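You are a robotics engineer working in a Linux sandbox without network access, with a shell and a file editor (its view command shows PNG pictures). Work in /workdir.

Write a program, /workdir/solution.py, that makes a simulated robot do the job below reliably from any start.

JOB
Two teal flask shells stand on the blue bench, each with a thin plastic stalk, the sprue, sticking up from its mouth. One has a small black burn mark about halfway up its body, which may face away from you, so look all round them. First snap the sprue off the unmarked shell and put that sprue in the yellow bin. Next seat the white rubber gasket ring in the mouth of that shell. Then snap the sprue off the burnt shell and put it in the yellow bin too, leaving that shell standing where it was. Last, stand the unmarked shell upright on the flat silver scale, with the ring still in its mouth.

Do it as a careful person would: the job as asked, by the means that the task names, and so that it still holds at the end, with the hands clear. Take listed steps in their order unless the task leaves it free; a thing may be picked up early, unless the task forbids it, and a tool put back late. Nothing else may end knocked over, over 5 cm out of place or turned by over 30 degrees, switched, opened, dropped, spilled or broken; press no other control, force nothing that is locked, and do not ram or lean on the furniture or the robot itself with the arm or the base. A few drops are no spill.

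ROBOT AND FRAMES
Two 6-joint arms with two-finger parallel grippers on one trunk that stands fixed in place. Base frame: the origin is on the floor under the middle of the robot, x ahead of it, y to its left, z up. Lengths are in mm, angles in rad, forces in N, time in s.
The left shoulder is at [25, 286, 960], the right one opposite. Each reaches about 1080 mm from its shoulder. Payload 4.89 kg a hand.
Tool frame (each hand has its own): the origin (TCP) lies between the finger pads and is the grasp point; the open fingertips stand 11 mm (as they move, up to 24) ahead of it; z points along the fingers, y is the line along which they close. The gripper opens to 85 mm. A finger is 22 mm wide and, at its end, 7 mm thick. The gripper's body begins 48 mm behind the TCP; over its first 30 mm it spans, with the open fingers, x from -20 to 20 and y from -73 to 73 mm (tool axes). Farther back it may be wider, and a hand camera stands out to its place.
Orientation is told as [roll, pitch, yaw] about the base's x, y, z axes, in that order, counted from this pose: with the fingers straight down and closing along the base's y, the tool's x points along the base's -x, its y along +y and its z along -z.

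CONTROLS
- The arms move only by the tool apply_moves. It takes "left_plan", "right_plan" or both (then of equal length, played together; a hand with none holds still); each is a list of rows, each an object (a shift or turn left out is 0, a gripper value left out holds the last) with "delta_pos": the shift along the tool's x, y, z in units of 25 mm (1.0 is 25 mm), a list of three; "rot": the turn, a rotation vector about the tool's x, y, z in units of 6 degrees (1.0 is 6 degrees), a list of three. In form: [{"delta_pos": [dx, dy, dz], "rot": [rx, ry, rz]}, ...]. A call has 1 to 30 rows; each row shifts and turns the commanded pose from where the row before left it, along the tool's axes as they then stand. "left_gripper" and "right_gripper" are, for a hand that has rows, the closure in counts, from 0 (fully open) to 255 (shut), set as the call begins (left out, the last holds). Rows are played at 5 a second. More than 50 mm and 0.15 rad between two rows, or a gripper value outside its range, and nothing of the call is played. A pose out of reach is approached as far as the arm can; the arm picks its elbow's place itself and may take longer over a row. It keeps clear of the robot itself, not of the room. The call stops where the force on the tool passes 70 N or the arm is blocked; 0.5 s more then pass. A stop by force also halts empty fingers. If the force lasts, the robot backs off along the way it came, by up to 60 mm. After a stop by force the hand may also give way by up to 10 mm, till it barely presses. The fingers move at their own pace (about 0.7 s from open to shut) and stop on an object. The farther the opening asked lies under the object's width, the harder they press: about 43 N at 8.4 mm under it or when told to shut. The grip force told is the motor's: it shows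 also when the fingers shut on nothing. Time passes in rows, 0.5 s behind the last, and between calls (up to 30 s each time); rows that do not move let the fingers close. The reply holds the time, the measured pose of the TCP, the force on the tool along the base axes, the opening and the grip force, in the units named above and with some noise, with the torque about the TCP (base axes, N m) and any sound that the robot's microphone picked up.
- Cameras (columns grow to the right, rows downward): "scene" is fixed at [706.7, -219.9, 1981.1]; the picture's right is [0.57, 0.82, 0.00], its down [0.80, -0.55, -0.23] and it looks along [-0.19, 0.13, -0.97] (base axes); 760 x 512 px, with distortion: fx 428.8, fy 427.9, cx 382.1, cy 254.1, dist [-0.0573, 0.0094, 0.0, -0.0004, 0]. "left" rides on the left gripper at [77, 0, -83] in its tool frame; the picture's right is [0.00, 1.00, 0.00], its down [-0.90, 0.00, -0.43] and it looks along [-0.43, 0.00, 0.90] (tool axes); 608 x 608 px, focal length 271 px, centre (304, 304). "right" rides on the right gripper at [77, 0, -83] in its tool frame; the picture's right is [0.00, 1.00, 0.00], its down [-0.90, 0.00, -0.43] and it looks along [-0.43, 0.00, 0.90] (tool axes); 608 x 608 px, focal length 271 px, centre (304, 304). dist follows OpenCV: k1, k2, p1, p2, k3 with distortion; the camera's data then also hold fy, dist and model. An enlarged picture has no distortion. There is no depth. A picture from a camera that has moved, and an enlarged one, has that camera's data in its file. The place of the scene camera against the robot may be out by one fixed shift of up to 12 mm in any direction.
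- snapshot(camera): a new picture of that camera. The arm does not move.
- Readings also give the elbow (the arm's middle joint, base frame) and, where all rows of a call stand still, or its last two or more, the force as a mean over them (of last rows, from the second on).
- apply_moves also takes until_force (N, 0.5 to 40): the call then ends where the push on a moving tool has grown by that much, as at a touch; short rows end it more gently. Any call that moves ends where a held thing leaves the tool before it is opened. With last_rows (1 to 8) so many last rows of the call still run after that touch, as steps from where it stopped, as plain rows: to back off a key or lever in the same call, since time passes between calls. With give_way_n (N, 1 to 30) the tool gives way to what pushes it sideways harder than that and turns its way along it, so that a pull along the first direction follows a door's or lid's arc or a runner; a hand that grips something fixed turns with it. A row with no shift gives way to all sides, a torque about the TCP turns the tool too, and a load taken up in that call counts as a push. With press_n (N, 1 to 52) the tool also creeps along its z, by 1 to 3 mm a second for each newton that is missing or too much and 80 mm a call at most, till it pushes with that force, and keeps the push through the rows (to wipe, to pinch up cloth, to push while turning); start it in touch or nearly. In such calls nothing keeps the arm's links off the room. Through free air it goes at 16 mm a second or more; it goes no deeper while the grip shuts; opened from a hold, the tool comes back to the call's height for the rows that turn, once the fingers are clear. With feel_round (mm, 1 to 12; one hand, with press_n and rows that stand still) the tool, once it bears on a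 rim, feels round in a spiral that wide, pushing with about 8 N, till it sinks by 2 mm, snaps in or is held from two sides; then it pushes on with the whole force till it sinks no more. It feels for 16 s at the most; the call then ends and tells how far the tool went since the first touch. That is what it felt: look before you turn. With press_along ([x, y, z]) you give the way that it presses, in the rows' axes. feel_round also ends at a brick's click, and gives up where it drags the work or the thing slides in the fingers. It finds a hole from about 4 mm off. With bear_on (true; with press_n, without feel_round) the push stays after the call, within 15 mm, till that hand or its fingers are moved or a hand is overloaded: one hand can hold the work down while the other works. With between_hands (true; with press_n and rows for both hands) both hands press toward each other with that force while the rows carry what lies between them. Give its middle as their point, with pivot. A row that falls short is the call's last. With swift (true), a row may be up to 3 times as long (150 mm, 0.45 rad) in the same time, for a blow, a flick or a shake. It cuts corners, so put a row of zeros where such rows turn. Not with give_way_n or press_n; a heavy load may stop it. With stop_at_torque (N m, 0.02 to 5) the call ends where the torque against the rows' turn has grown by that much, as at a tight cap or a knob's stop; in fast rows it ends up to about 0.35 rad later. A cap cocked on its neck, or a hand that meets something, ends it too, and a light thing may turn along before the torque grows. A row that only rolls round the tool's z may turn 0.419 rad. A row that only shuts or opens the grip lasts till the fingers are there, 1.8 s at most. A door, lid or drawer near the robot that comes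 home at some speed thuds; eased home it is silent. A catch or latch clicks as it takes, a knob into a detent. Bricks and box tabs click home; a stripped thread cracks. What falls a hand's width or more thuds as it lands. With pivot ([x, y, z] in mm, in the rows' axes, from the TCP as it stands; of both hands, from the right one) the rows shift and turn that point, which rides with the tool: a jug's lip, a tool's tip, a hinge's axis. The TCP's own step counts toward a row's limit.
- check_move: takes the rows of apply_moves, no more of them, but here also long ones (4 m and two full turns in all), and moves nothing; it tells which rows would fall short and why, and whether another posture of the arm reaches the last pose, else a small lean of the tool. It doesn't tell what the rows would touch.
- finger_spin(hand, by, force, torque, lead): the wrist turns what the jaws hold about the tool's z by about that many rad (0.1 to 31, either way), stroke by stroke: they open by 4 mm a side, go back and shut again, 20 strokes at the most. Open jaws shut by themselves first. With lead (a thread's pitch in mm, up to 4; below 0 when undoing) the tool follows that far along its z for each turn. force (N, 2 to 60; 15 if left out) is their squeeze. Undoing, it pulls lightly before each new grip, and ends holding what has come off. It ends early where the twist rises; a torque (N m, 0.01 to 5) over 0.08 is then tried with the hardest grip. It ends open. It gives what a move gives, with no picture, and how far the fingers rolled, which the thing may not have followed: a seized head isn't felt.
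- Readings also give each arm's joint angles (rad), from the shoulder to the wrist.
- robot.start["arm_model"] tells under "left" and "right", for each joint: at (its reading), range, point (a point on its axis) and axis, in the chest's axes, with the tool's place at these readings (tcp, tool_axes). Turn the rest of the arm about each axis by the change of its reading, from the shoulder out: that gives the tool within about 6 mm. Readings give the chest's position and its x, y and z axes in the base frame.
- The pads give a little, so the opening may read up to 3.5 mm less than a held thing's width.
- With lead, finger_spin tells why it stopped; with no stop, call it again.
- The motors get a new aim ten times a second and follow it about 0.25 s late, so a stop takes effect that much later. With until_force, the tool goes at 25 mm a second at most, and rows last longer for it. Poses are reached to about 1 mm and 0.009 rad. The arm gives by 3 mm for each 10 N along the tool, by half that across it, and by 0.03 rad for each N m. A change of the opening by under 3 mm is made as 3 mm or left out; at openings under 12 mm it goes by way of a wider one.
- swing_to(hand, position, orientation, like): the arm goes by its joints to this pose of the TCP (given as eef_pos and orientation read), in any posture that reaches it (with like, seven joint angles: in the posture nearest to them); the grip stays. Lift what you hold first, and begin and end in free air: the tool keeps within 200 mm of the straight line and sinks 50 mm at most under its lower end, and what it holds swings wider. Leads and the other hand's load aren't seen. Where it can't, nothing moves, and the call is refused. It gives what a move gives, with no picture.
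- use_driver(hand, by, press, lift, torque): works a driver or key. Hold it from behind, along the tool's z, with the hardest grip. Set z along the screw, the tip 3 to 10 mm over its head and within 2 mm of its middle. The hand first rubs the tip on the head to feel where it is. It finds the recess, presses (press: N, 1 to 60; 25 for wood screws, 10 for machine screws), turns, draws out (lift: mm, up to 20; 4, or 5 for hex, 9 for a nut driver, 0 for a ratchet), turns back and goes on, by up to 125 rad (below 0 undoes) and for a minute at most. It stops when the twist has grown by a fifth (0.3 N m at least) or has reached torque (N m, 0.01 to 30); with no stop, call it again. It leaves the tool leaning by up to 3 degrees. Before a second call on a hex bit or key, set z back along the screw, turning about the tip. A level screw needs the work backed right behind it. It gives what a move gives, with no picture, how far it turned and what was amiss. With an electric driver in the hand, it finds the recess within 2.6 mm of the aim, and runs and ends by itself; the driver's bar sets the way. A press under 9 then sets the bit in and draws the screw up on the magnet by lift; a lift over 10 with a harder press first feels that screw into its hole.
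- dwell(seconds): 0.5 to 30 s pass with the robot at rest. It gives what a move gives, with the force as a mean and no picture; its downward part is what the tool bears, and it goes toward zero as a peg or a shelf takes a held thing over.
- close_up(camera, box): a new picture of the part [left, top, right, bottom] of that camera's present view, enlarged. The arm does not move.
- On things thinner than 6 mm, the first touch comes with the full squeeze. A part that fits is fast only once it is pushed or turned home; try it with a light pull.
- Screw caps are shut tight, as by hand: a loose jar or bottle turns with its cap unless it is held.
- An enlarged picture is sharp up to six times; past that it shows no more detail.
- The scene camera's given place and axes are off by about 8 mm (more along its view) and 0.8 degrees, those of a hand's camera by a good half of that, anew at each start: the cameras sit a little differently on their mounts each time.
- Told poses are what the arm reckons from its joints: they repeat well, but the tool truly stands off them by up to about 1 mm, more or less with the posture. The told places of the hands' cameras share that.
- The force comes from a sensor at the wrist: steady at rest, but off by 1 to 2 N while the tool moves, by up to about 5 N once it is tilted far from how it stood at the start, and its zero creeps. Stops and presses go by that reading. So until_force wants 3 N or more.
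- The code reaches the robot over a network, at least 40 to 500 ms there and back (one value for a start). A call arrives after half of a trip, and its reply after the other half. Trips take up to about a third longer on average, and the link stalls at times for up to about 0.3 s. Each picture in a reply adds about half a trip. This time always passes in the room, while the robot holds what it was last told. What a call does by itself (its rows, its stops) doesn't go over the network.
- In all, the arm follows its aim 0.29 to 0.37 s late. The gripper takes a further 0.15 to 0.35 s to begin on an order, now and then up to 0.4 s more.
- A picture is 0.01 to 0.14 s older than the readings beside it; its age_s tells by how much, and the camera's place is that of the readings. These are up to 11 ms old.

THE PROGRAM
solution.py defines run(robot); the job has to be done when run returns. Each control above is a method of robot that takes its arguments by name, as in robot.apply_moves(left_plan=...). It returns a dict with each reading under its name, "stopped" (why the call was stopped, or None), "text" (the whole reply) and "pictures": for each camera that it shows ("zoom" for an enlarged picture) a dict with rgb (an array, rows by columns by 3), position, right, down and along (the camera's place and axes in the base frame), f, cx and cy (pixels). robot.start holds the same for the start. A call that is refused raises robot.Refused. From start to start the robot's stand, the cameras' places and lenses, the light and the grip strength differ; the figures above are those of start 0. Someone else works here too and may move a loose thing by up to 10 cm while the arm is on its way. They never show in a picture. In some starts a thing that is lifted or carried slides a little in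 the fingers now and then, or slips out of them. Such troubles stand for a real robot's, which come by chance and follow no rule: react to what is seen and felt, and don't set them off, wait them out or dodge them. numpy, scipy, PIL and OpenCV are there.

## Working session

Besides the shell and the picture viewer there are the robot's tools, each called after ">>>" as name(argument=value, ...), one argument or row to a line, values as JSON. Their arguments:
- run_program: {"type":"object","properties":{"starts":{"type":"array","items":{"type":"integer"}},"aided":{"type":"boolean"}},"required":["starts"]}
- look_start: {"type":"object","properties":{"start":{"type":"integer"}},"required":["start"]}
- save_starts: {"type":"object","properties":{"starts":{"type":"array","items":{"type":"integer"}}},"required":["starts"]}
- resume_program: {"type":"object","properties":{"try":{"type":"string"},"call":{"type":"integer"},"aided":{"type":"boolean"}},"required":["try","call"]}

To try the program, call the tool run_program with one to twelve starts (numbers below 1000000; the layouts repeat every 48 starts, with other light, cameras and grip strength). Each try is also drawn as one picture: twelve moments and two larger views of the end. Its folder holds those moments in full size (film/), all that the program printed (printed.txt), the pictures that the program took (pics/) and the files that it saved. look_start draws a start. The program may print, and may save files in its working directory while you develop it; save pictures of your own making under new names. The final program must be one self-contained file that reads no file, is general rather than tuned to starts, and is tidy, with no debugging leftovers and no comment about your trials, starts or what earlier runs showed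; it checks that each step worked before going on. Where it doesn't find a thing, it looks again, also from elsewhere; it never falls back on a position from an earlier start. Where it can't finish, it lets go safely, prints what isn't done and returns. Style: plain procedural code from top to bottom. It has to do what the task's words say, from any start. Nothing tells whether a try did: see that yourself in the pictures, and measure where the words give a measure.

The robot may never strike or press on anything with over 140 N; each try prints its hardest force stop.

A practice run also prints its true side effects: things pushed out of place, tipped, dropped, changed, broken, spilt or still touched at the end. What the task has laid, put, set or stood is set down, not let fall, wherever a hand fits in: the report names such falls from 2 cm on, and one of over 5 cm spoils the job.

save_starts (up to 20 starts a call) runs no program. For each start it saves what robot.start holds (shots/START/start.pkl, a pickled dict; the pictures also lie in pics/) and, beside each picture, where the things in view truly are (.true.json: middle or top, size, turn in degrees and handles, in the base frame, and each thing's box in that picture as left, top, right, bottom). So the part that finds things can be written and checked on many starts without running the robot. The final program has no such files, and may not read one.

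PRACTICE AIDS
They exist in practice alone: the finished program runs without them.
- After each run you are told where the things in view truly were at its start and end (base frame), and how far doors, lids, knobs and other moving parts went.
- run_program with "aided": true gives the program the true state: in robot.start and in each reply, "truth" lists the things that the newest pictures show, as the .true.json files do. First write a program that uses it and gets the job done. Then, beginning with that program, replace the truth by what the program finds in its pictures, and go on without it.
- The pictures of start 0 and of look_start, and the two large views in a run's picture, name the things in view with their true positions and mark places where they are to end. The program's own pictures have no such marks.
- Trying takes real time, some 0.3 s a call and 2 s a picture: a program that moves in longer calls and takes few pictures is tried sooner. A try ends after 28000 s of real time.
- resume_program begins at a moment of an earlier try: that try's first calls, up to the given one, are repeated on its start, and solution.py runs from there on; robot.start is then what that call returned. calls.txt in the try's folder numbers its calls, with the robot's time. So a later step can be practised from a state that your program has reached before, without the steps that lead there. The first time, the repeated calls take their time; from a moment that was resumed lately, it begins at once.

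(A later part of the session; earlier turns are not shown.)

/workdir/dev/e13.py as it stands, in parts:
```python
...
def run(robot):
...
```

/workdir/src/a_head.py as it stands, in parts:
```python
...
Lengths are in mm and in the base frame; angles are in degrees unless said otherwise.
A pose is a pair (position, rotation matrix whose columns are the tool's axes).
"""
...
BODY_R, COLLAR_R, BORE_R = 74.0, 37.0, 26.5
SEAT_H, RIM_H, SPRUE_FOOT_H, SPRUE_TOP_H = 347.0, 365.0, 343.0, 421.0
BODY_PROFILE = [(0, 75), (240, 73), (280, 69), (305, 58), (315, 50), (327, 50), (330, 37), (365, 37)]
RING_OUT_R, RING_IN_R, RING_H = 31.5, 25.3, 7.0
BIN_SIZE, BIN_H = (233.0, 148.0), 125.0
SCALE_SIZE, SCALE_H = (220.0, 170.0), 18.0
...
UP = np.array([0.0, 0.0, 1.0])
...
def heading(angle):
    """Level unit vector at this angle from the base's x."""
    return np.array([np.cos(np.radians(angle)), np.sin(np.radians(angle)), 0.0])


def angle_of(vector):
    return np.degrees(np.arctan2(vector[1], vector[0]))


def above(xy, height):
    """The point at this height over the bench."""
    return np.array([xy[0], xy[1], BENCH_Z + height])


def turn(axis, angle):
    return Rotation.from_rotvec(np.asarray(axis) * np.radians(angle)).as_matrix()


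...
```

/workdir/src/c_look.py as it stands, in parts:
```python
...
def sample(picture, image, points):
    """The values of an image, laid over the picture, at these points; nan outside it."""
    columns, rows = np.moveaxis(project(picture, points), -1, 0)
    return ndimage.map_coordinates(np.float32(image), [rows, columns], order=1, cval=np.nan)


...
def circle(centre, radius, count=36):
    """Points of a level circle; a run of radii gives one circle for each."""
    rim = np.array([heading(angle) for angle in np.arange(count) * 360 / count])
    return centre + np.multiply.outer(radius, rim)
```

View /workdir/dev/v.png

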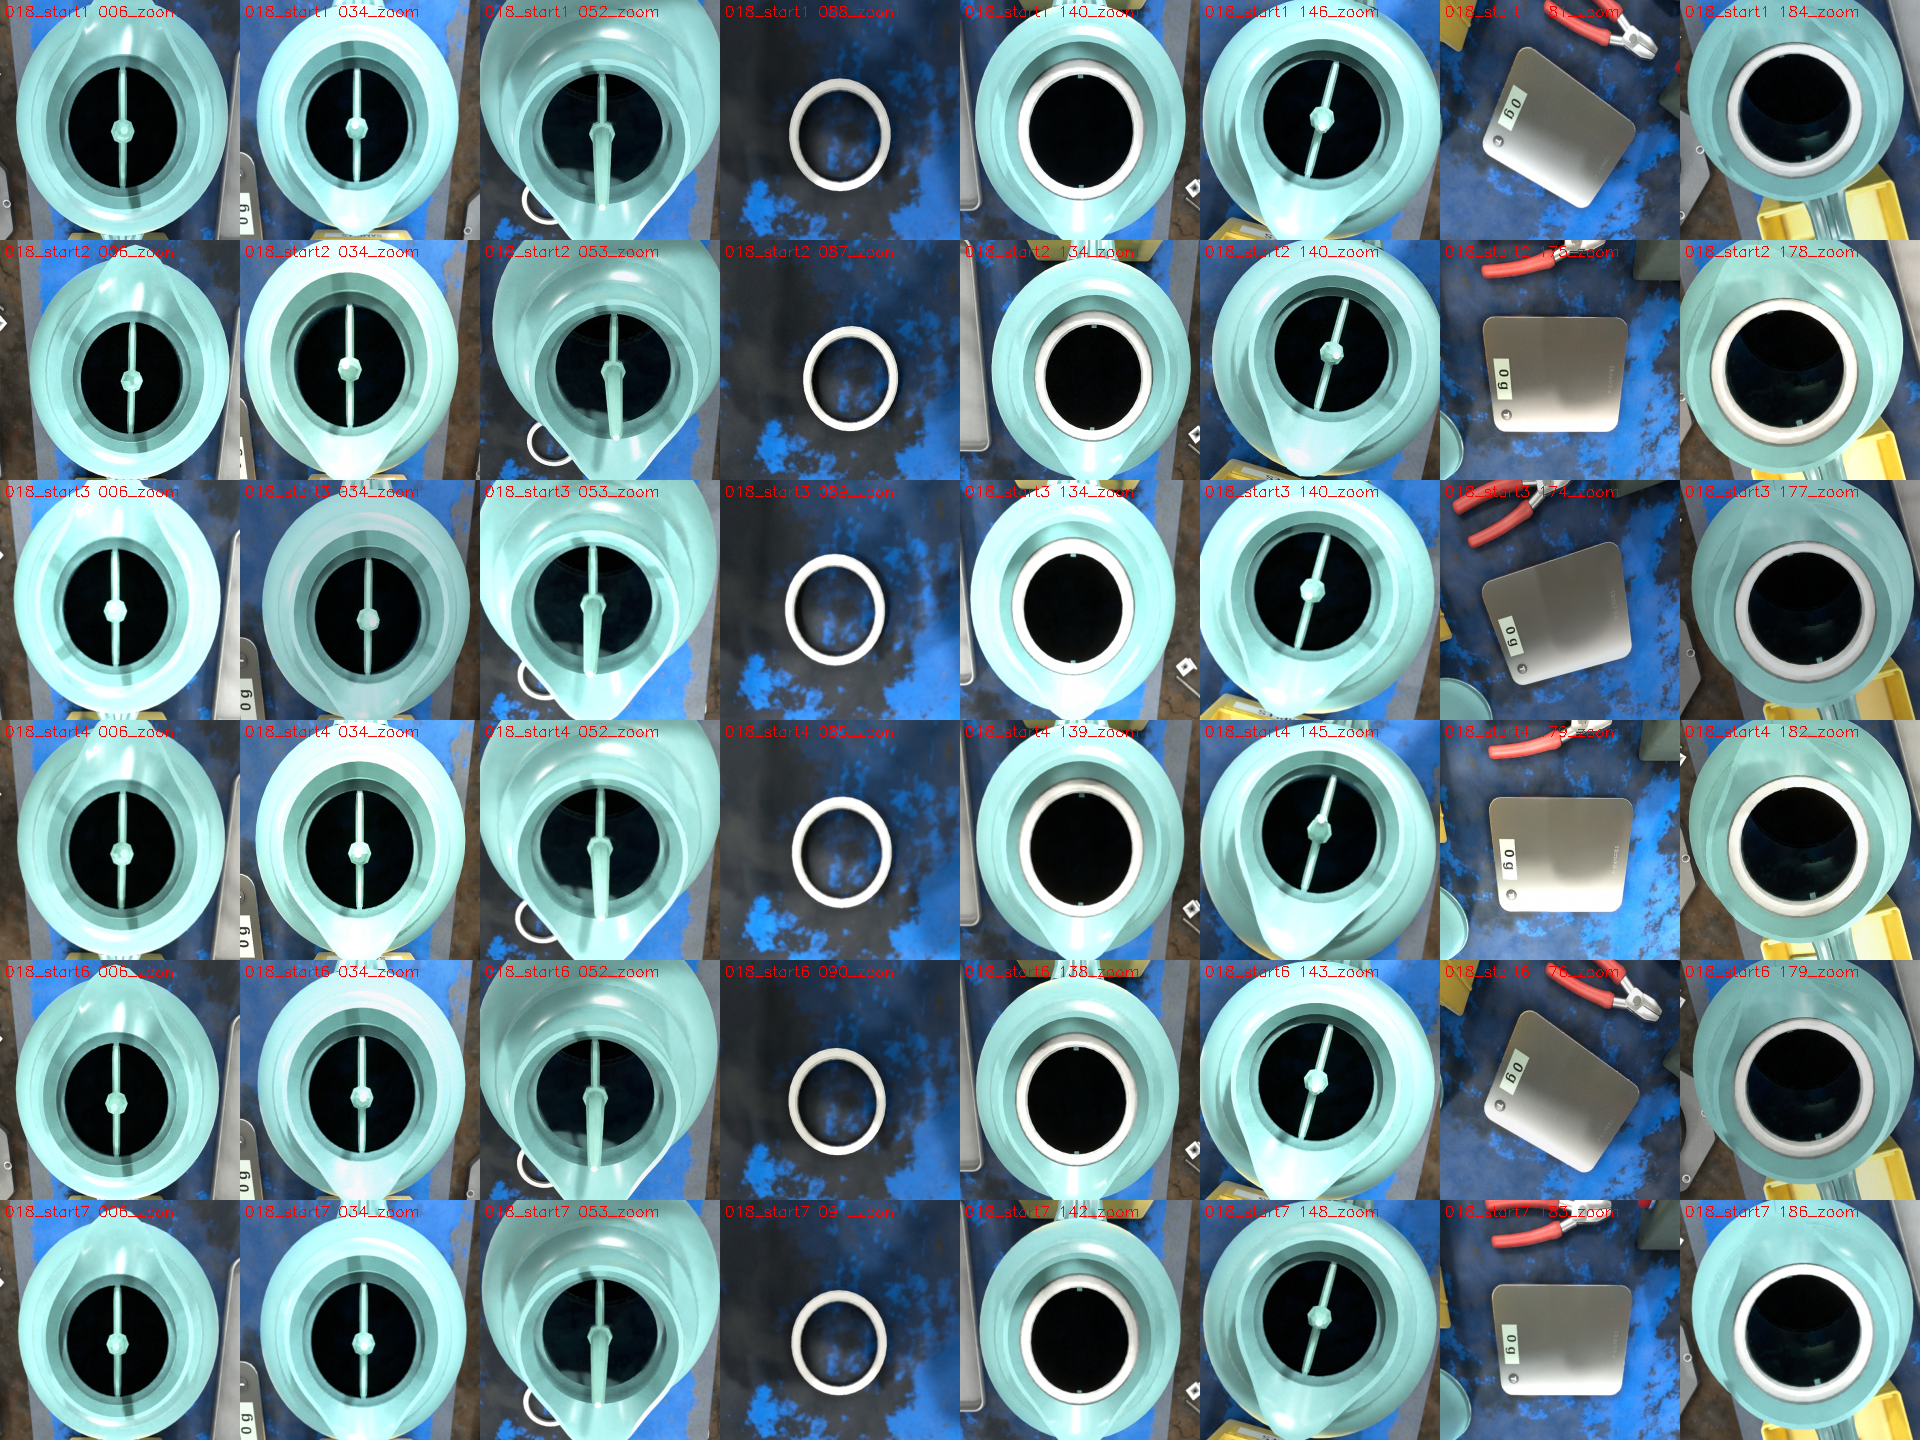

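```bash
cd /workdir && cat > dev/data.py <<'E'
import pickle,glob,json,cv2,numpy as np,time,sys
for f in ('a_head','b_arm','c_look'): exec(open(f'/workdir/src/{f}.py').read())
np.set_printoptions(suppress=True,precision=2,linewidth=200)
def load(f):
    f=f[:-4] if f.endswith('.png') else f
    c={k:(np.array(v) if isinstance(v,list) else v) for k,v in json.load(open(f+'.json')).items()}
    c['rgb']=cv2.imread(f+'.png')[:,:,::-1].copy(); return c
def layout(n):
    n%=48
    for c in ('scene','left','right'):
        for t in json.load(open(f'/workdir/shots/{n}/pics/000_{c}.true.json'))['things']:
            if t['name']=='sample bin': b=np.array(t['centre'][:2]); return SimpleNamespace(bin=b,A=b+[5,250],B=b+[5,-250],ring=b+[70,450],scale=b+[260,-140],tray=b+[235,220])
STARTS=sorted(int(f.split('/')[-1]) for f in glob.glob('/workdir/shots/*'))
def start(n): return pickle.load(open(f'/workdir/shots/{n}/start.pkl','rb'))
def zooms(run): return sorted(glob.glob(run+'/pics/*_zoom.png'))
def num(run): return int(run.split('start')[-1])
E
python3 - <<'E'
exec(open('/workdir/dev/data.py').read())
rows={k:[] for k in ('shell','bin','scale','tray','bench')}
for n in STARTS:
    L=layout(n)
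    for c,p in start(n)['pictures'].items():
        hsv=cv2.cvtColor(p['rgb'],cv2.COLOR_RGB2HSV_FULL).astype(float); hsv[...,0]*=360/256
        r=p['rgb'].astype(float); blue=(r[...,2]-r[...,0])/(r[...,2]+r[...,0]+20)
        for k,P in (('shell',np.vstack([circle(above(S,h),40) for S in (L.A,L.B) for h in (100,170,240)])),('bin',circle(above(L.bin,110),50)),('scale',circle(above(L.scale,18),55)),('tray',circle(above(L.tray,5),50)),('bench',circle(above(L.scale+[40,-190],0),70))):
            v=np.array([sample(p,im,P) for im in (hsv[...,0],hsv[...,1],hsv[...,2],blue)]); v=v[:,~np.isnan(v[0])]
            if c=='scene' or k in('shell','bin'): 
                if v.shape[1]>20: rows[k].append(np.median(v,axis=1))
for k,v in rows.items(): print(k,len(v)); print(np.percentile(v,[0,2,10,50,90,98,100],axis=0).T)
E
```

```text
shell 168
[[137.29 156.38 165.93 174.41 182.74 187.02 191.52]
 [ 23.63  46.56  61.36  72.97  82.71  92.85 110.93]
 [133.06 140.43 153.72 188.34 232.17 250.99 254.51]
 [  0.03   0.06   0.1    0.14   0.18   0.21   0.26]]
bin 168
[[ 42.19  43.59  45.    47.89  57.53  60.47  64.37]
 [ 65.38  94.58 127.   174.82 189.34 197.48 202.1 ]
 [188.84 193.53 209.65 242.5  254.77 254.99 255.  ]
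 [ -0.61  -0.59  -0.55  -0.49  -0.31  -0.21  -0.14]]
scale 56
[[  0.04   4.36  33.01  52.99 180.14 199.06 214.67]
 [  0.03   0.14   2.2   17.52  35.41  46.23  52.2 ]
 [ 99.35 105.91 112.5  153.2  254.94 255.   255.  ]
 [ -0.11  -0.09  -0.07  -0.03   0.02   0.04   0.08]]
tray 56
[[ 17.14  21.47  37.52  69.91 200.68 208.16 216.84]
 [  0.15   2.68   5.26  11.45  29.82  40.34  54.49]
 [137.63 138.86 151.47 182.   218.55 252.3  255.  ]
 [ -0.08  -0.06  -0.04  -0.01   0.05   0.07   0.11]]
bench 56
[[211.05 212.36 212.69 214.1  215.63 216.55 217.  ]
 [123.43 124.18 129.26 141.95 158.36 173.51 177.8 ]
 [113.6  124.6  132.66 154.03 192.04 215.27 235.8 ]
 [  0.29   0.3    0.31   0.35   0.42   0.47   0.49]]
```

```bash
cd /workdir && cat > src/d_find.py <<'E'


# ---------------------------------------------------------------- finding things in pictures

def tinted(picture, low_hue, high_hue, least_saturation):
    hue, saturation, value = np.float32(cv2.split(cv2.cvtColor(picture["rgb"], cv2.COLOR_RGB2HSV)))
    return (2 * hue > low_hue) & (2 * hue < high_hue) & (saturation > least_saturation) & (value > 60)


def teal(picture):
    return tinted(picture, 140, 198, 20)


def whiteness(picture):
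    return picture["rgb"].min(axis=2) / 255


def brightness(picture):
    return picture["rgb"][..., 1] / 255


def level_grid(area, height, pixel):
    """Points that cover an area, given as middle and half sizes, at this height."""
    middle, half = area
    x, y = np.meshgrid(*[np.arange(-h, h + pixel / 2, pixel) for h in half], indexing="ij")
    return above(middle, height) + np.dstack([x, y, 0 * x])


def around(xy, reach):
    return xy, (reach, reach)


def peaks(score, grid, apart, least):
    """Index pairs of the score's peaks that reach the least value, best first."""
    score, found = score.copy(), []
    while score.max() >= least and len(found) < 5:
        index = np.unravel_index(score.argmax(), score.shape)
        found.append(index)
        score[np.linalg.norm(grid - grid[index], axis=2) < apart] = -np.inf
    return found


def matches(picture, image, area, height, pixel, shape, size, least, yaws=(0,)):
    """Places where a shape stands out in the image laid flat at this height, best first.

    shape(u, v) gives the zone that should be high, then those that should be low, within size
    of its middle.
    """
    grid = level_grid(area, height, pixel)
    plan = np.nan_to_num(sample(picture, image, grid))
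    offsets = level_grid(around((0, 0), pixel * np.ceil(size / pixel)), 0, pixel)
    scores = []
    for yaw in yaws:
        zones = shape(offsets @ heading(yaw), offsets @ heading(yaw + 90))
        high, *low = [cv2.filter2D(plan, -1, np.float32(zone / zone.sum())) for zone in zones]
        scores.append(high - np.max(low, axis=0))
    score, best_yaw = np.max(scores, axis=0), np.argmax(scores, axis=0)
    return [SimpleNamespace(xy=grid[index][:2], yaw=yaws[best_yaw[index]], score=score[index])
            for index in peaks(score, grid, size, least)]


def band(distance, low, high):
    return (distance >= low) & (distance < high)


def box_shape(size):
    def shape(u, v):
        distance = np.maximum(np.abs(u) - size[0] / 2, np.abs(v) - size[1] / 2)
        return band(distance, -16, 0), band(distance, 0, 16)
    return shape


def edge_circle(picture, image, centre, low, high):
    """The circle along which the image rises most steeply outward: xy, radius and misfits."""
    radii = np.arange(low, high, 0.1)
    rays = np.nan_to_num(sample(picture, image, circle(centre, radii, 90)))
    steepest = ndimage.gaussian_filter1d(rays, 4, axis=0, order=1).argmax(axis=0)
    edge = circle(centre, radii, 90)[steepest, np.arange(90), :2]
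    fit = least_squares(lambda guess: np.linalg.norm(edge - guess[:2], axis=1) - guess[2],
                        [*centre[:2], np.median(radii[steepest])], loss="cauchy", f_scale=0.3)
    return fit.x[:2], fit.x[2], fit.fun


def spot_shells(pictures, area):
    """Places where a standing shell would fill teal parts of all the pictures, best first."""
    grid = level_grid(area, 0, 12.0)
    levels = (30, 66), (120, 66), (210, 66), (290, 56), (345, 32)
    body = np.vstack([circle(height * UP, radius, 8) for height, radius in levels])
    votes = np.dstack([sample(picture, teal(picture), grid[:, :, None] + body) for picture in pictures])
    score = np.nansum(votes, axis=2) / (np.isfinite(votes).sum(axis=2) + 20)
    score = ndimage.gaussian_filter(score, 1.0)
    return [SimpleNamespace(xy=grid[index][:2], score=score[index])
            for index in peaks(score, grid, 2 * BODY_R, 0.35)]


def spot_mouths(picture, area, base=0.0):
    """Dark bores inside a light collar, at the height of a shell that stands on this base."""
    def shape(u, v):
        return band(np.hypot(u, v), BORE_R + 1, BORE_R + 6), band(np.hypot(u, v), 10, BORE_R - 3)

    found = matches(picture, np.sqrt(brightness(picture)), area, base + SEAT_H, 1.0, shape, 35, 0.15)
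    return [mouth for mouth in found if np.nanmean(
        sample(picture, teal(picture) | (whiteness(picture) > 0.9),
               circle(above(mouth.xy, base + 320), np.array([45, 52])))) > 0.7]


def spout_heading(picture, xy):
    """Where the spout points, from the handle opposite it; None if no handle shows."""
    angles = np.arange(0, 360, 0.5)
    seen = np.nanmean(sample(picture, teal(picture) | (whiteness(picture) > 0.9),
                             circle(above(xy, 262), np.array([98, 106, 114]), len(angles))), axis=0)
    narrow, wide = [ndimage.uniform_filter1d(np.nan_to_num(seen), count, mode="wrap") for count in (29, 87)]
    return (angles[(narrow - wide).argmax()] + 360) % 360 - 180 if (narrow - wide).max() > 0.3 else None


def burn_area(picture, shell):
    """Area (mm2) of the largest small dark blot on the side of the shell that faces the camera."""
    facing = angle_of(picture["position"] - above(shell.xy, 0))
    bearings = facing + np.degrees(np.arange(-72, 73) / BODY_R)
    skin = above(shell.xy, 0) + np.arange(90, 260)[:, None, None] * UP
    skin = skin + BODY_R * np.array([heading(bearing) for bearing in bearings])
    plain = np.nan_to_num(sample(picture, brightness(picture), skin))
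    filled = ndimage.grey_closing(plain, size=25)
    is_teal = np.nan_to_num(sample(picture, teal(picture), skin)) > 0.5
    labels, count = ndimage.label(plain < 0.5 * filled)
    areas = [0]
    for label in range(1, count + 1):
        blot = labels == label
        fringe = ndimage.binary_dilation(blot, iterations=8) & ~ndimage.binary_dilation(blot, iterations=4)
        if blot.sum() < 600 and is_teal[fringe].mean() > 0.8:
            areas.append(blot.sum())
    return max(areas)


def spot_rings(picture, area):
    def shape(u, v):
        radius = np.hypot(u, v)
        return (band(radius, RING_IN_R, RING_OUT_R), band(radius, 8, RING_IN_R - 2),
                band(radius, RING_OUT_R + 3, RING_OUT_R + 10))

    return matches(picture, whiteness(picture), area, RING_H - 2, 1.5, shape, 42, 0.2)


def spot_bins(picture, area):
    pixel = area[1][1] / 150
    return matches(picture, tinted(picture, 33, 72, 45), area, BIN_H - 5, pixel, box_shape(BIN_SIZE),
                   160, 0.4, np.arange(0, 180, 3))


def display_marks(picture, plate):
    """Area (mm2) of dark print near either end of a plate, where a scale has its display."""
    areas = []
    for end in (plate.yaw, plate.yaw + 180):
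        patch = level_grid(((0.39 * SCALE_SIZE[0], 0), (12, 36)), SCALE_H, 0.5) @ turn(UP, end).T
        plain = np.nan_to_num(sample(picture, brightness(picture), patch + [*plate.xy, 0]))
        areas.append((plain < 0.72 * ndimage.grey_closing(plain, size=24)).sum() / 4)
    return max(areas)


def spot_scales(picture, area):
    """Grey plates of the scale's size; one that shows a display comes first."""
    red, _, blue = np.float32(cv2.split(picture["rgb"]))
    grey = np.clip(1.5 - np.abs(blue - red) / (blue + red + 20) / 0.16, 0, 1) * np.clip(red / 25 - 2, 0, 1)
    pixel = area[1][1] / 150
    found = matches(picture, grey, area, SCALE_H, pixel, box_shape(SCALE_SIZE), 160, 0.4, np.arange(0, 180, 3))
    for plate in found:
        plate.has_display = display_marks(picture, plate) > 15
    return sorted(found, key=lambda plate: not plate.has_display)
E
sed -i "s/'a_head','b_arm','c_look'/'a_head','b_arm','c_look','d_find'/" dev/data.py
sed -i 's/^RING_OUT_R/BENCH_AREA = (750.0, 0.0), (330.0, 720.0)\nRING_OUT_R/' src/a_head.py
cat > dev/v1.py <<'E'
exec(open('/workdir/dev/data.py').read())
t=time.time()
for n in STARTS[int(sys.argv[1])::2]:
    L=layout(n); P=start(n)['pictures']; s=P['scene']
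    def rank(found,xy):
        for i,f in enumerate(found):
            if np.linalg.norm(f.xy-xy)<45: return f'#{i} e{np.linalg.norm(f.xy-xy):2.0f} s{f.score:.2f}'
        return '--MISSING--'
    sh=spot_shells(list(P.values()),BENCH_AREA); r=spot_rings(s,BENCH_AREA); b=spot_bins(s,BENCH_AREA); sc=spot_scales(s,BENCH_AREA)
    print(n,'A',rank(sh,L.A),'B',rank(sh,L.B),'3rd',[round(float(x.score),2) for x in sh[2:3]],'| ring',rank(r,L.ring),len(r),'| bin',rank(b,L.bin),len(b),'| scale',rank(sc,L.scale),[int(x.has_display) for x in sc])
print(time.time()-t)
E
(python3 dev/v1.py 0 > /tmp/l.txt & python3 dev/v1.py 1 > /tmp/r.txt; wait); cat /tmp/l.txt /tmp/r.txt
```

```text
0 A #0 e11 s0.75 B #1 e23 s0.57 3rd [] | ring #0 e30 s0.50 1 | bin #0 e26 s0.71 1 | scale #0 e28 s0.81 [1, 1, 0, 0]
2 A #0 e 4 s0.75 B #1 e 1 s0.61 3rd [] | ring #0 e18 s0.61 1 | bin #0 e18 s0.86 1 | scale #0 e18 s0.83 [1, 0, 0]
4 A #0 e 6 s0.69 B #1 e11 s0.56 3rd [] | ring #0 e 6 s0.54 1 | bin #0 e10 s0.84 2 | scale #0 e11 s0.50 [1, 1, 0, 0]
6 A #0 e12 s0.73 B #1 e 3 s0.69 3rd [] | ring #0 e23 s0.53 1 | bin #0 e24 s0.71 1 | scale #0 e27 s0.86 [1, 1, 0]
8 A #0 e13 s0.77 B #1 e19 s0.69 3rd [] | ring #0 e21 s0.48 1 | bin #0 e18 s0.82 1 | scale #0 e22 s0.82 [1, 1, 1, 0]
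10 A #0 e 7 s0.76 B #1 e10 s0.62 3rd [0.43] | ring #0 e32 s0.29 1 | bin #0 e23 s0.95 1 | scale #0 e29 s0.93 [1, 0]
12 A #0 e 4 s0.75 B #1 e16 s0.68 3rd [] | ring #0 e37 s0.60 1 | bin #0 e31 s0.82 1 | scale #0 e27 s0.86 [1, 0]
14 A #0 e 6 s0.75 B #1 e10 s0.69 3rd [] | ring #0 e13 s0.54 1 | bin #0 e11 s0.91 1 | scale #0 e15 s0.85 [1, 1, 0]
16 A #0 e 9 s0.77 B #1 e19 s0.68 3rd [] | ring #0 e 4 s0.42 1 | bin #0 e 8 s0.80 1 | scale #0 e 7 s0.86 [1, 1, 0]
18 A #0 e13 s0.72 B #1 e13 s0.70 3rd [0.37] | ring #0 e21 s0.68 1 | bin #0 e32 s0.80 1 | scale #1 e24 s0.58 [1, 1]
20 A #0 e 7 s0.79 B #1 e 9 s0.64 3rd [] | ring #0 e 4 s0.37 1 | bin #0 e 5 s0.84 1 | scale #0 e 5 s0.89 [1, 0, 0]
22 A #0 e15 s0.69 B #1 e35 s0.68 3rd [] | ring #0 e26 s0.65 1 | bin #0 e26 s0.71 1 | scale #0 e40 s0.62 [1, 0, 0]
24 A #0 e 6 s0.71 B #1 e15 s0.62 3rd [] | ring #0 e14 s0.42 1 | bin #0 e 7 s0.91 1 | scale #0 e13 s0.91 [1, 0]
26 A #0 e22 s0.74 B #1 e 9 s0.68 3rd [0.43] | ring #0 e28 s0.61 1 | bin #0 e22 s0.68 1 | scale #0 e39 s0.47 [1, 1, 0]
28 A #0 e 2 s0.76 B #1 e 2 s0.68 3rd [] | ring #0 e15 s0.50 1 | bin #0 e 6 s0.86 1 | scale #0 e11 s0.76 [1, 1, 0, 0]
30 A #0 e12 s0.76 B #1 e 9 s0.65 3rd [0.37] | ring #0 e17 s0.40 1 | bin #0 e16 s0.89 1 | scale #0 e18 s0.90 [1, 0]
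32 A #0 e 2 s0.78 B #1 e15 s0.66 3rd [0.43] | ring #0 e20 s0.60 1 | bin #0 e17 s0.86 2 | scale #0 e 7 s0.85 [1, 1, 0]
34 A #0 e 5 s0.76 B #1 e 3 s0.65 3rd [] | ring #0 e28 s0.46 1 | bin #0 e16 s0.75 1 | scale #0 e10 s0.78 [1, 1, 0]
36 A #0 e 2 s0.74 B #1 e14 s0.63 3rd [] | ring #0 e10 s0.62 1 | bin #0 e10 s0.87 3 | scale #0 e10 s0.85 [1, 1, 0]
38 A #0 e 4 s0.72 B #1 e 1 s0.63 3rd [] | ring #0 e 7 s0.61 1 | bin #0 e13 s0.73 1 | scale #0 e 9 s0.77 [1, 0]
40 A #0 e13 s0.72 B #1 e11 s0.66 3rd [0.45] | ring #0 e12 s0.26 1 | bin #0 e14 s0.85 1 | scale #0 e19 s0.89 [1, 0]
42 A #0 e10 s0.79 B #1 e14 s0.67 3rd [] | ring #0 e15 s0.37 1 | bin #0 e16 s0.79 1 | scale #0 e14 s0.81 [1, 1, 1, 0]
44 A #0 e12 s0.63 B #1 e43 s0.49 3rd [] | ring #0 e27 s0.59 1 | bin #0 e29 s0.81 1 | scale #0 e29 s0.66 [1, 1, 0, 0, 0]
46 A #0 e 6 s0.69 B #1 e 2 s0.54 3rd [] | ring #0 e10 s0.36 1 | bin #0 e 6 s0.75 1 | scale #0 e 7 s0.77 [1, 0, 0]
48 A #0 e 7 s0.76 B #1 e 9 s0.51 3rd [] | ring #0 e13 s0.55 1 | bin #0 e 9 s0.64 1 | scale #0 e 9 s0.67 [1, 1, 0]
101 A #0 e 7 s0.74 B #1 e 4 s0.59 3rd [] | ring #0 e16 s0.64 1 | bin #0 e16 s0.89 1 | scale #0 e19 s0.79 [1, 1, 0, 0]
5003 A #0 e 9 s0.77 B #1 e12 s0.59 3rd [] | ring #0 e17 s0.52 1 | bin #0 e18 s0.80 1 | scale #0 e17 s0.73 [1, 1, 1, 0]
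314159 A #0 e 6 s0.78 B #1 e 2 s0.69 3rd [] | ring #0 e 4 s0.54 1 | bin #0 e 4 s0.80 1 | scale #0 e 7 s0.87 [1, 1, 0]
35.48155117034912
1 A #0 e16 s0.78 B #1 e12 s0.68 3rd [] | ring #0 e21 s0.57 1 | bin #0 e15 s0.85 1 | scale #0 e14 s0.80 [1, 1, 0]
3 A #0 e10 s0.75 B #1 e 2 s0.72 3rd [0.36] | ring #0 e21 s0.60 1 | bin #0 e11 s0.67 1 | scale #0 e42 s0.52 [1, 0]
5 A #1 e16 s0.71 B #0 e18 s0.72 3rd [0.55] | ring #0 e15 s0.63 1 | bin #0 e18 s0.64 1 | scale #0 e33 s0.70 [1, 1, 0]
7 A #0 e14 s0.78 B #1 e13 s0.76 3rd [0.39] | ring #0 e18 s0.63 1 | bin #0 e37 s0.75 1 | scale #0 e26 s0.51 [1, 0]
9 A #0 e 6 s0.76 B #1 e 2 s0.62 3rd [] | ring #0 e11 s0.57 1 | bin #0 e 6 s0.90 1 | scale #0 e 7 s0.82 [1, 1, 1, 0]
11 A #0 e 5 s0.76 B #1 e 3 s0.71 3rd [0.45] | ring #0 e 6 s0.64 1 | bin #0 e 4 s0.95 1 | scale #0 e 3 s0.88 [1, 1, 0]
13 A #0 e13 s0.76 B #1 e13 s0.75 3rd [0.36] | ring #0 e 7 s0.63 1 | bin #0 e22 s0.62 1 | scale #0 e11 s0.63 [0, 0]
15 A #0 e11 s0.75 B #1 e25 s0.68 3rd [] | ring #0 e35 s0.58 1 | bin #0 e29 s0.75 1 | scale #0 e30 s0.81 [1, 1, 0]
17 A #0 e 4 s0.76 B #1 e18 s0.70 3rd [] | ring #0 e13 s0.30 1 | bin #0 e 9 s0.81 1 | scale #0 e 9 s0.86 [1, 1, 1, 0, 0]
19 A #0 e 6 s0.77 B #1 e27 s0.69 3rd [0.36] | ring #0 e34 s0.33 1 | bin #0 e26 s0.88 1 | scale #0 e30 s0.85 [1, 0]
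21 A #0 e12 s0.76 B #1 e 9 s0.70 3rd [0.37] | ring #0 e17 s0.46 1 | bin #0 e14 s0.87 1 | scale #0 e17 s0.93 [1, 1, 0]
23 A #0 e13 s0.74 B #1 e19 s0.67 3rd [] | ring #0 e16 s0.54 1 | bin #0 e11 s0.81 1 | scale #0 e15 s0.85 [1, 1, 0]
25 A #0 e16 s0.76 B #1 e10 s0.68 3rd [] | ring #0 e20 s0.56 1 | bin #0 e18 s0.74 3 | scale #0 e17 s0.84 [1, 1, 0, 0]
27 A #0 e 8 s0.78 B #1 e12 s0.76 3rd [0.36] | ring #0 e 4 s0.47 1 | bin #0 e 2 s0.87 1 | scale #0 e 2 s0.87 [1, 1, 1, 1, 0]
29 A #0 e 6 s0.71 B #1 e10 s0.66 3rd [] | ring #0 e 5 s0.51 1 | bin #0 e 1 s0.83 1 | scale #0 e 5 s0.90 [1, 1, 0]
31 A #0 e14 s0.76 B #1 e 1 s0.71 3rd [] | ring #0 e17 s0.64 1 | bin #0 e11 s0.65 1 | scale #1 e16 s0.60 [1, 0, 0, 0, 0]
33 A #0 e14 s0.77 B #1 e14 s0.70 3rd [] | ring #0 e35 s0.36 1 | bin #0 e32 s0.69 2 | scale #0 e24 s0.83 [1, 0]
35 A #0 e 4 s0.73 B #1 e 1 s0.72 3rd [0.35] | ring #0 e12 s0.57 1 | bin #0 e30 s0.64 4 | scale #1 e16 s0.56 [0, 0]
37 A #1 e 6 s0.67 B #0 e 2 s0.67 3rd [] | ring #0 e 6 s0.39 1 | bin #0 e 6 s0.86 1 | scale #0 e11 s0.75 [1, 1, 1, 0, 0]
39 A #0 e 2 s0.79 B #1 e 2 s0.73 3rd [] | ring #0 e 2 s0.42 1 | bin #0 e 1 s0.69 1 | scale #0 e 6 s0.87 [1, 1, 1, 0]
41 A #0 e14 s0.66 B #1 e18 s0.59 3rd [] | ring #0 e26 s0.53 1 | bin #0 e22 s0.83 1 | scale #0 e23 s0.88 [1, 0]
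43 A #0 e 6 s0.68 B #1 e 2 s0.59 3rd [] | ring #0 e 6 s0.48 1 | bin #0 e 7 s0.87 1 | scale #0 e 7 s0.69 [1, 1, 0]
45 A #0 e13 s0.75 B #1 e10 s0.67 3rd [] | ring #0 e36 s0.54 1 | bin #0 e24 s0.62 1 | scale #0 e25 s0.79 [1, 1, 0, 0]
47 A #0 e13 s0.70 B #1 e 2 s0.60 3rd [] | ring #0 e31 s0.45 1 | bin #0 e19 s0.72 1 | scale #0 e19 s0.85 [1, 1, 1, 0, 0]
49 A #0 e 5 s0.63 B #1 e15 s0.41 3rd [] | ring #0 e15 s0.65 1 | bin --MISSING-- 2 | scale #2 e22 s0.44 [1, 0, 0]
777 A #0 e14 s0.74 B #1 e16 s0.66 3rd [] | ring #0 e20 s0.57 1 | bin #0 e29 s0.74 1 | scale #0 e24 s0.77 [1, 0]
90210 A #0 e 2 s0.78 B #1 e 2 s0.68 3rd [] | ring #0 e 4 s0.56 1 | bin #0 e 6 s0.83 1 | scale #0 e10 s0.80 [1, 1, 1, 0]
999983 A #0 e29 s0.67 B #1 e18 s0.56 3rd [] | ring #0 e33 s0.65 1 | bin #0 e28 s0.72 1 | scale #2 e40 s0.42 [1, 1, 1, 0, 0]
34.44542121887207
```

```bash
cd /workdir && python3 - <<'E'
exec(open('/workdir/dev/data.py').read())
rows=[]
for n in (49,999983,26,3):
    p=start(n)['pictures']['scene']; g=level_grid(((740,-50),(260,400)),18,1.6)
    red,_,blue=np.float32(cv2.split(p['rgb'])); grey=np.clip(1.5 - np.abs(blue - red) / (blue + red + 20) / 0.16, 0, 1) * np.clip(red / 25 - 2, 0, 1)
    im=np.dstack([np.nan_to_num(sample(p,p['rgb'][...,c],g)) for c in (2,1,0)])
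    rows.append(np.hstack([im]+[np.dstack([np.nan_to_num(sample(p,m,g))*255]*3) for m in (grey,tinted(p,33,72,45))]))
cv2.imwrite('dev/v.png',np.vstack(rows).astype(np.uint8))
E
```

```text
(no output)
```

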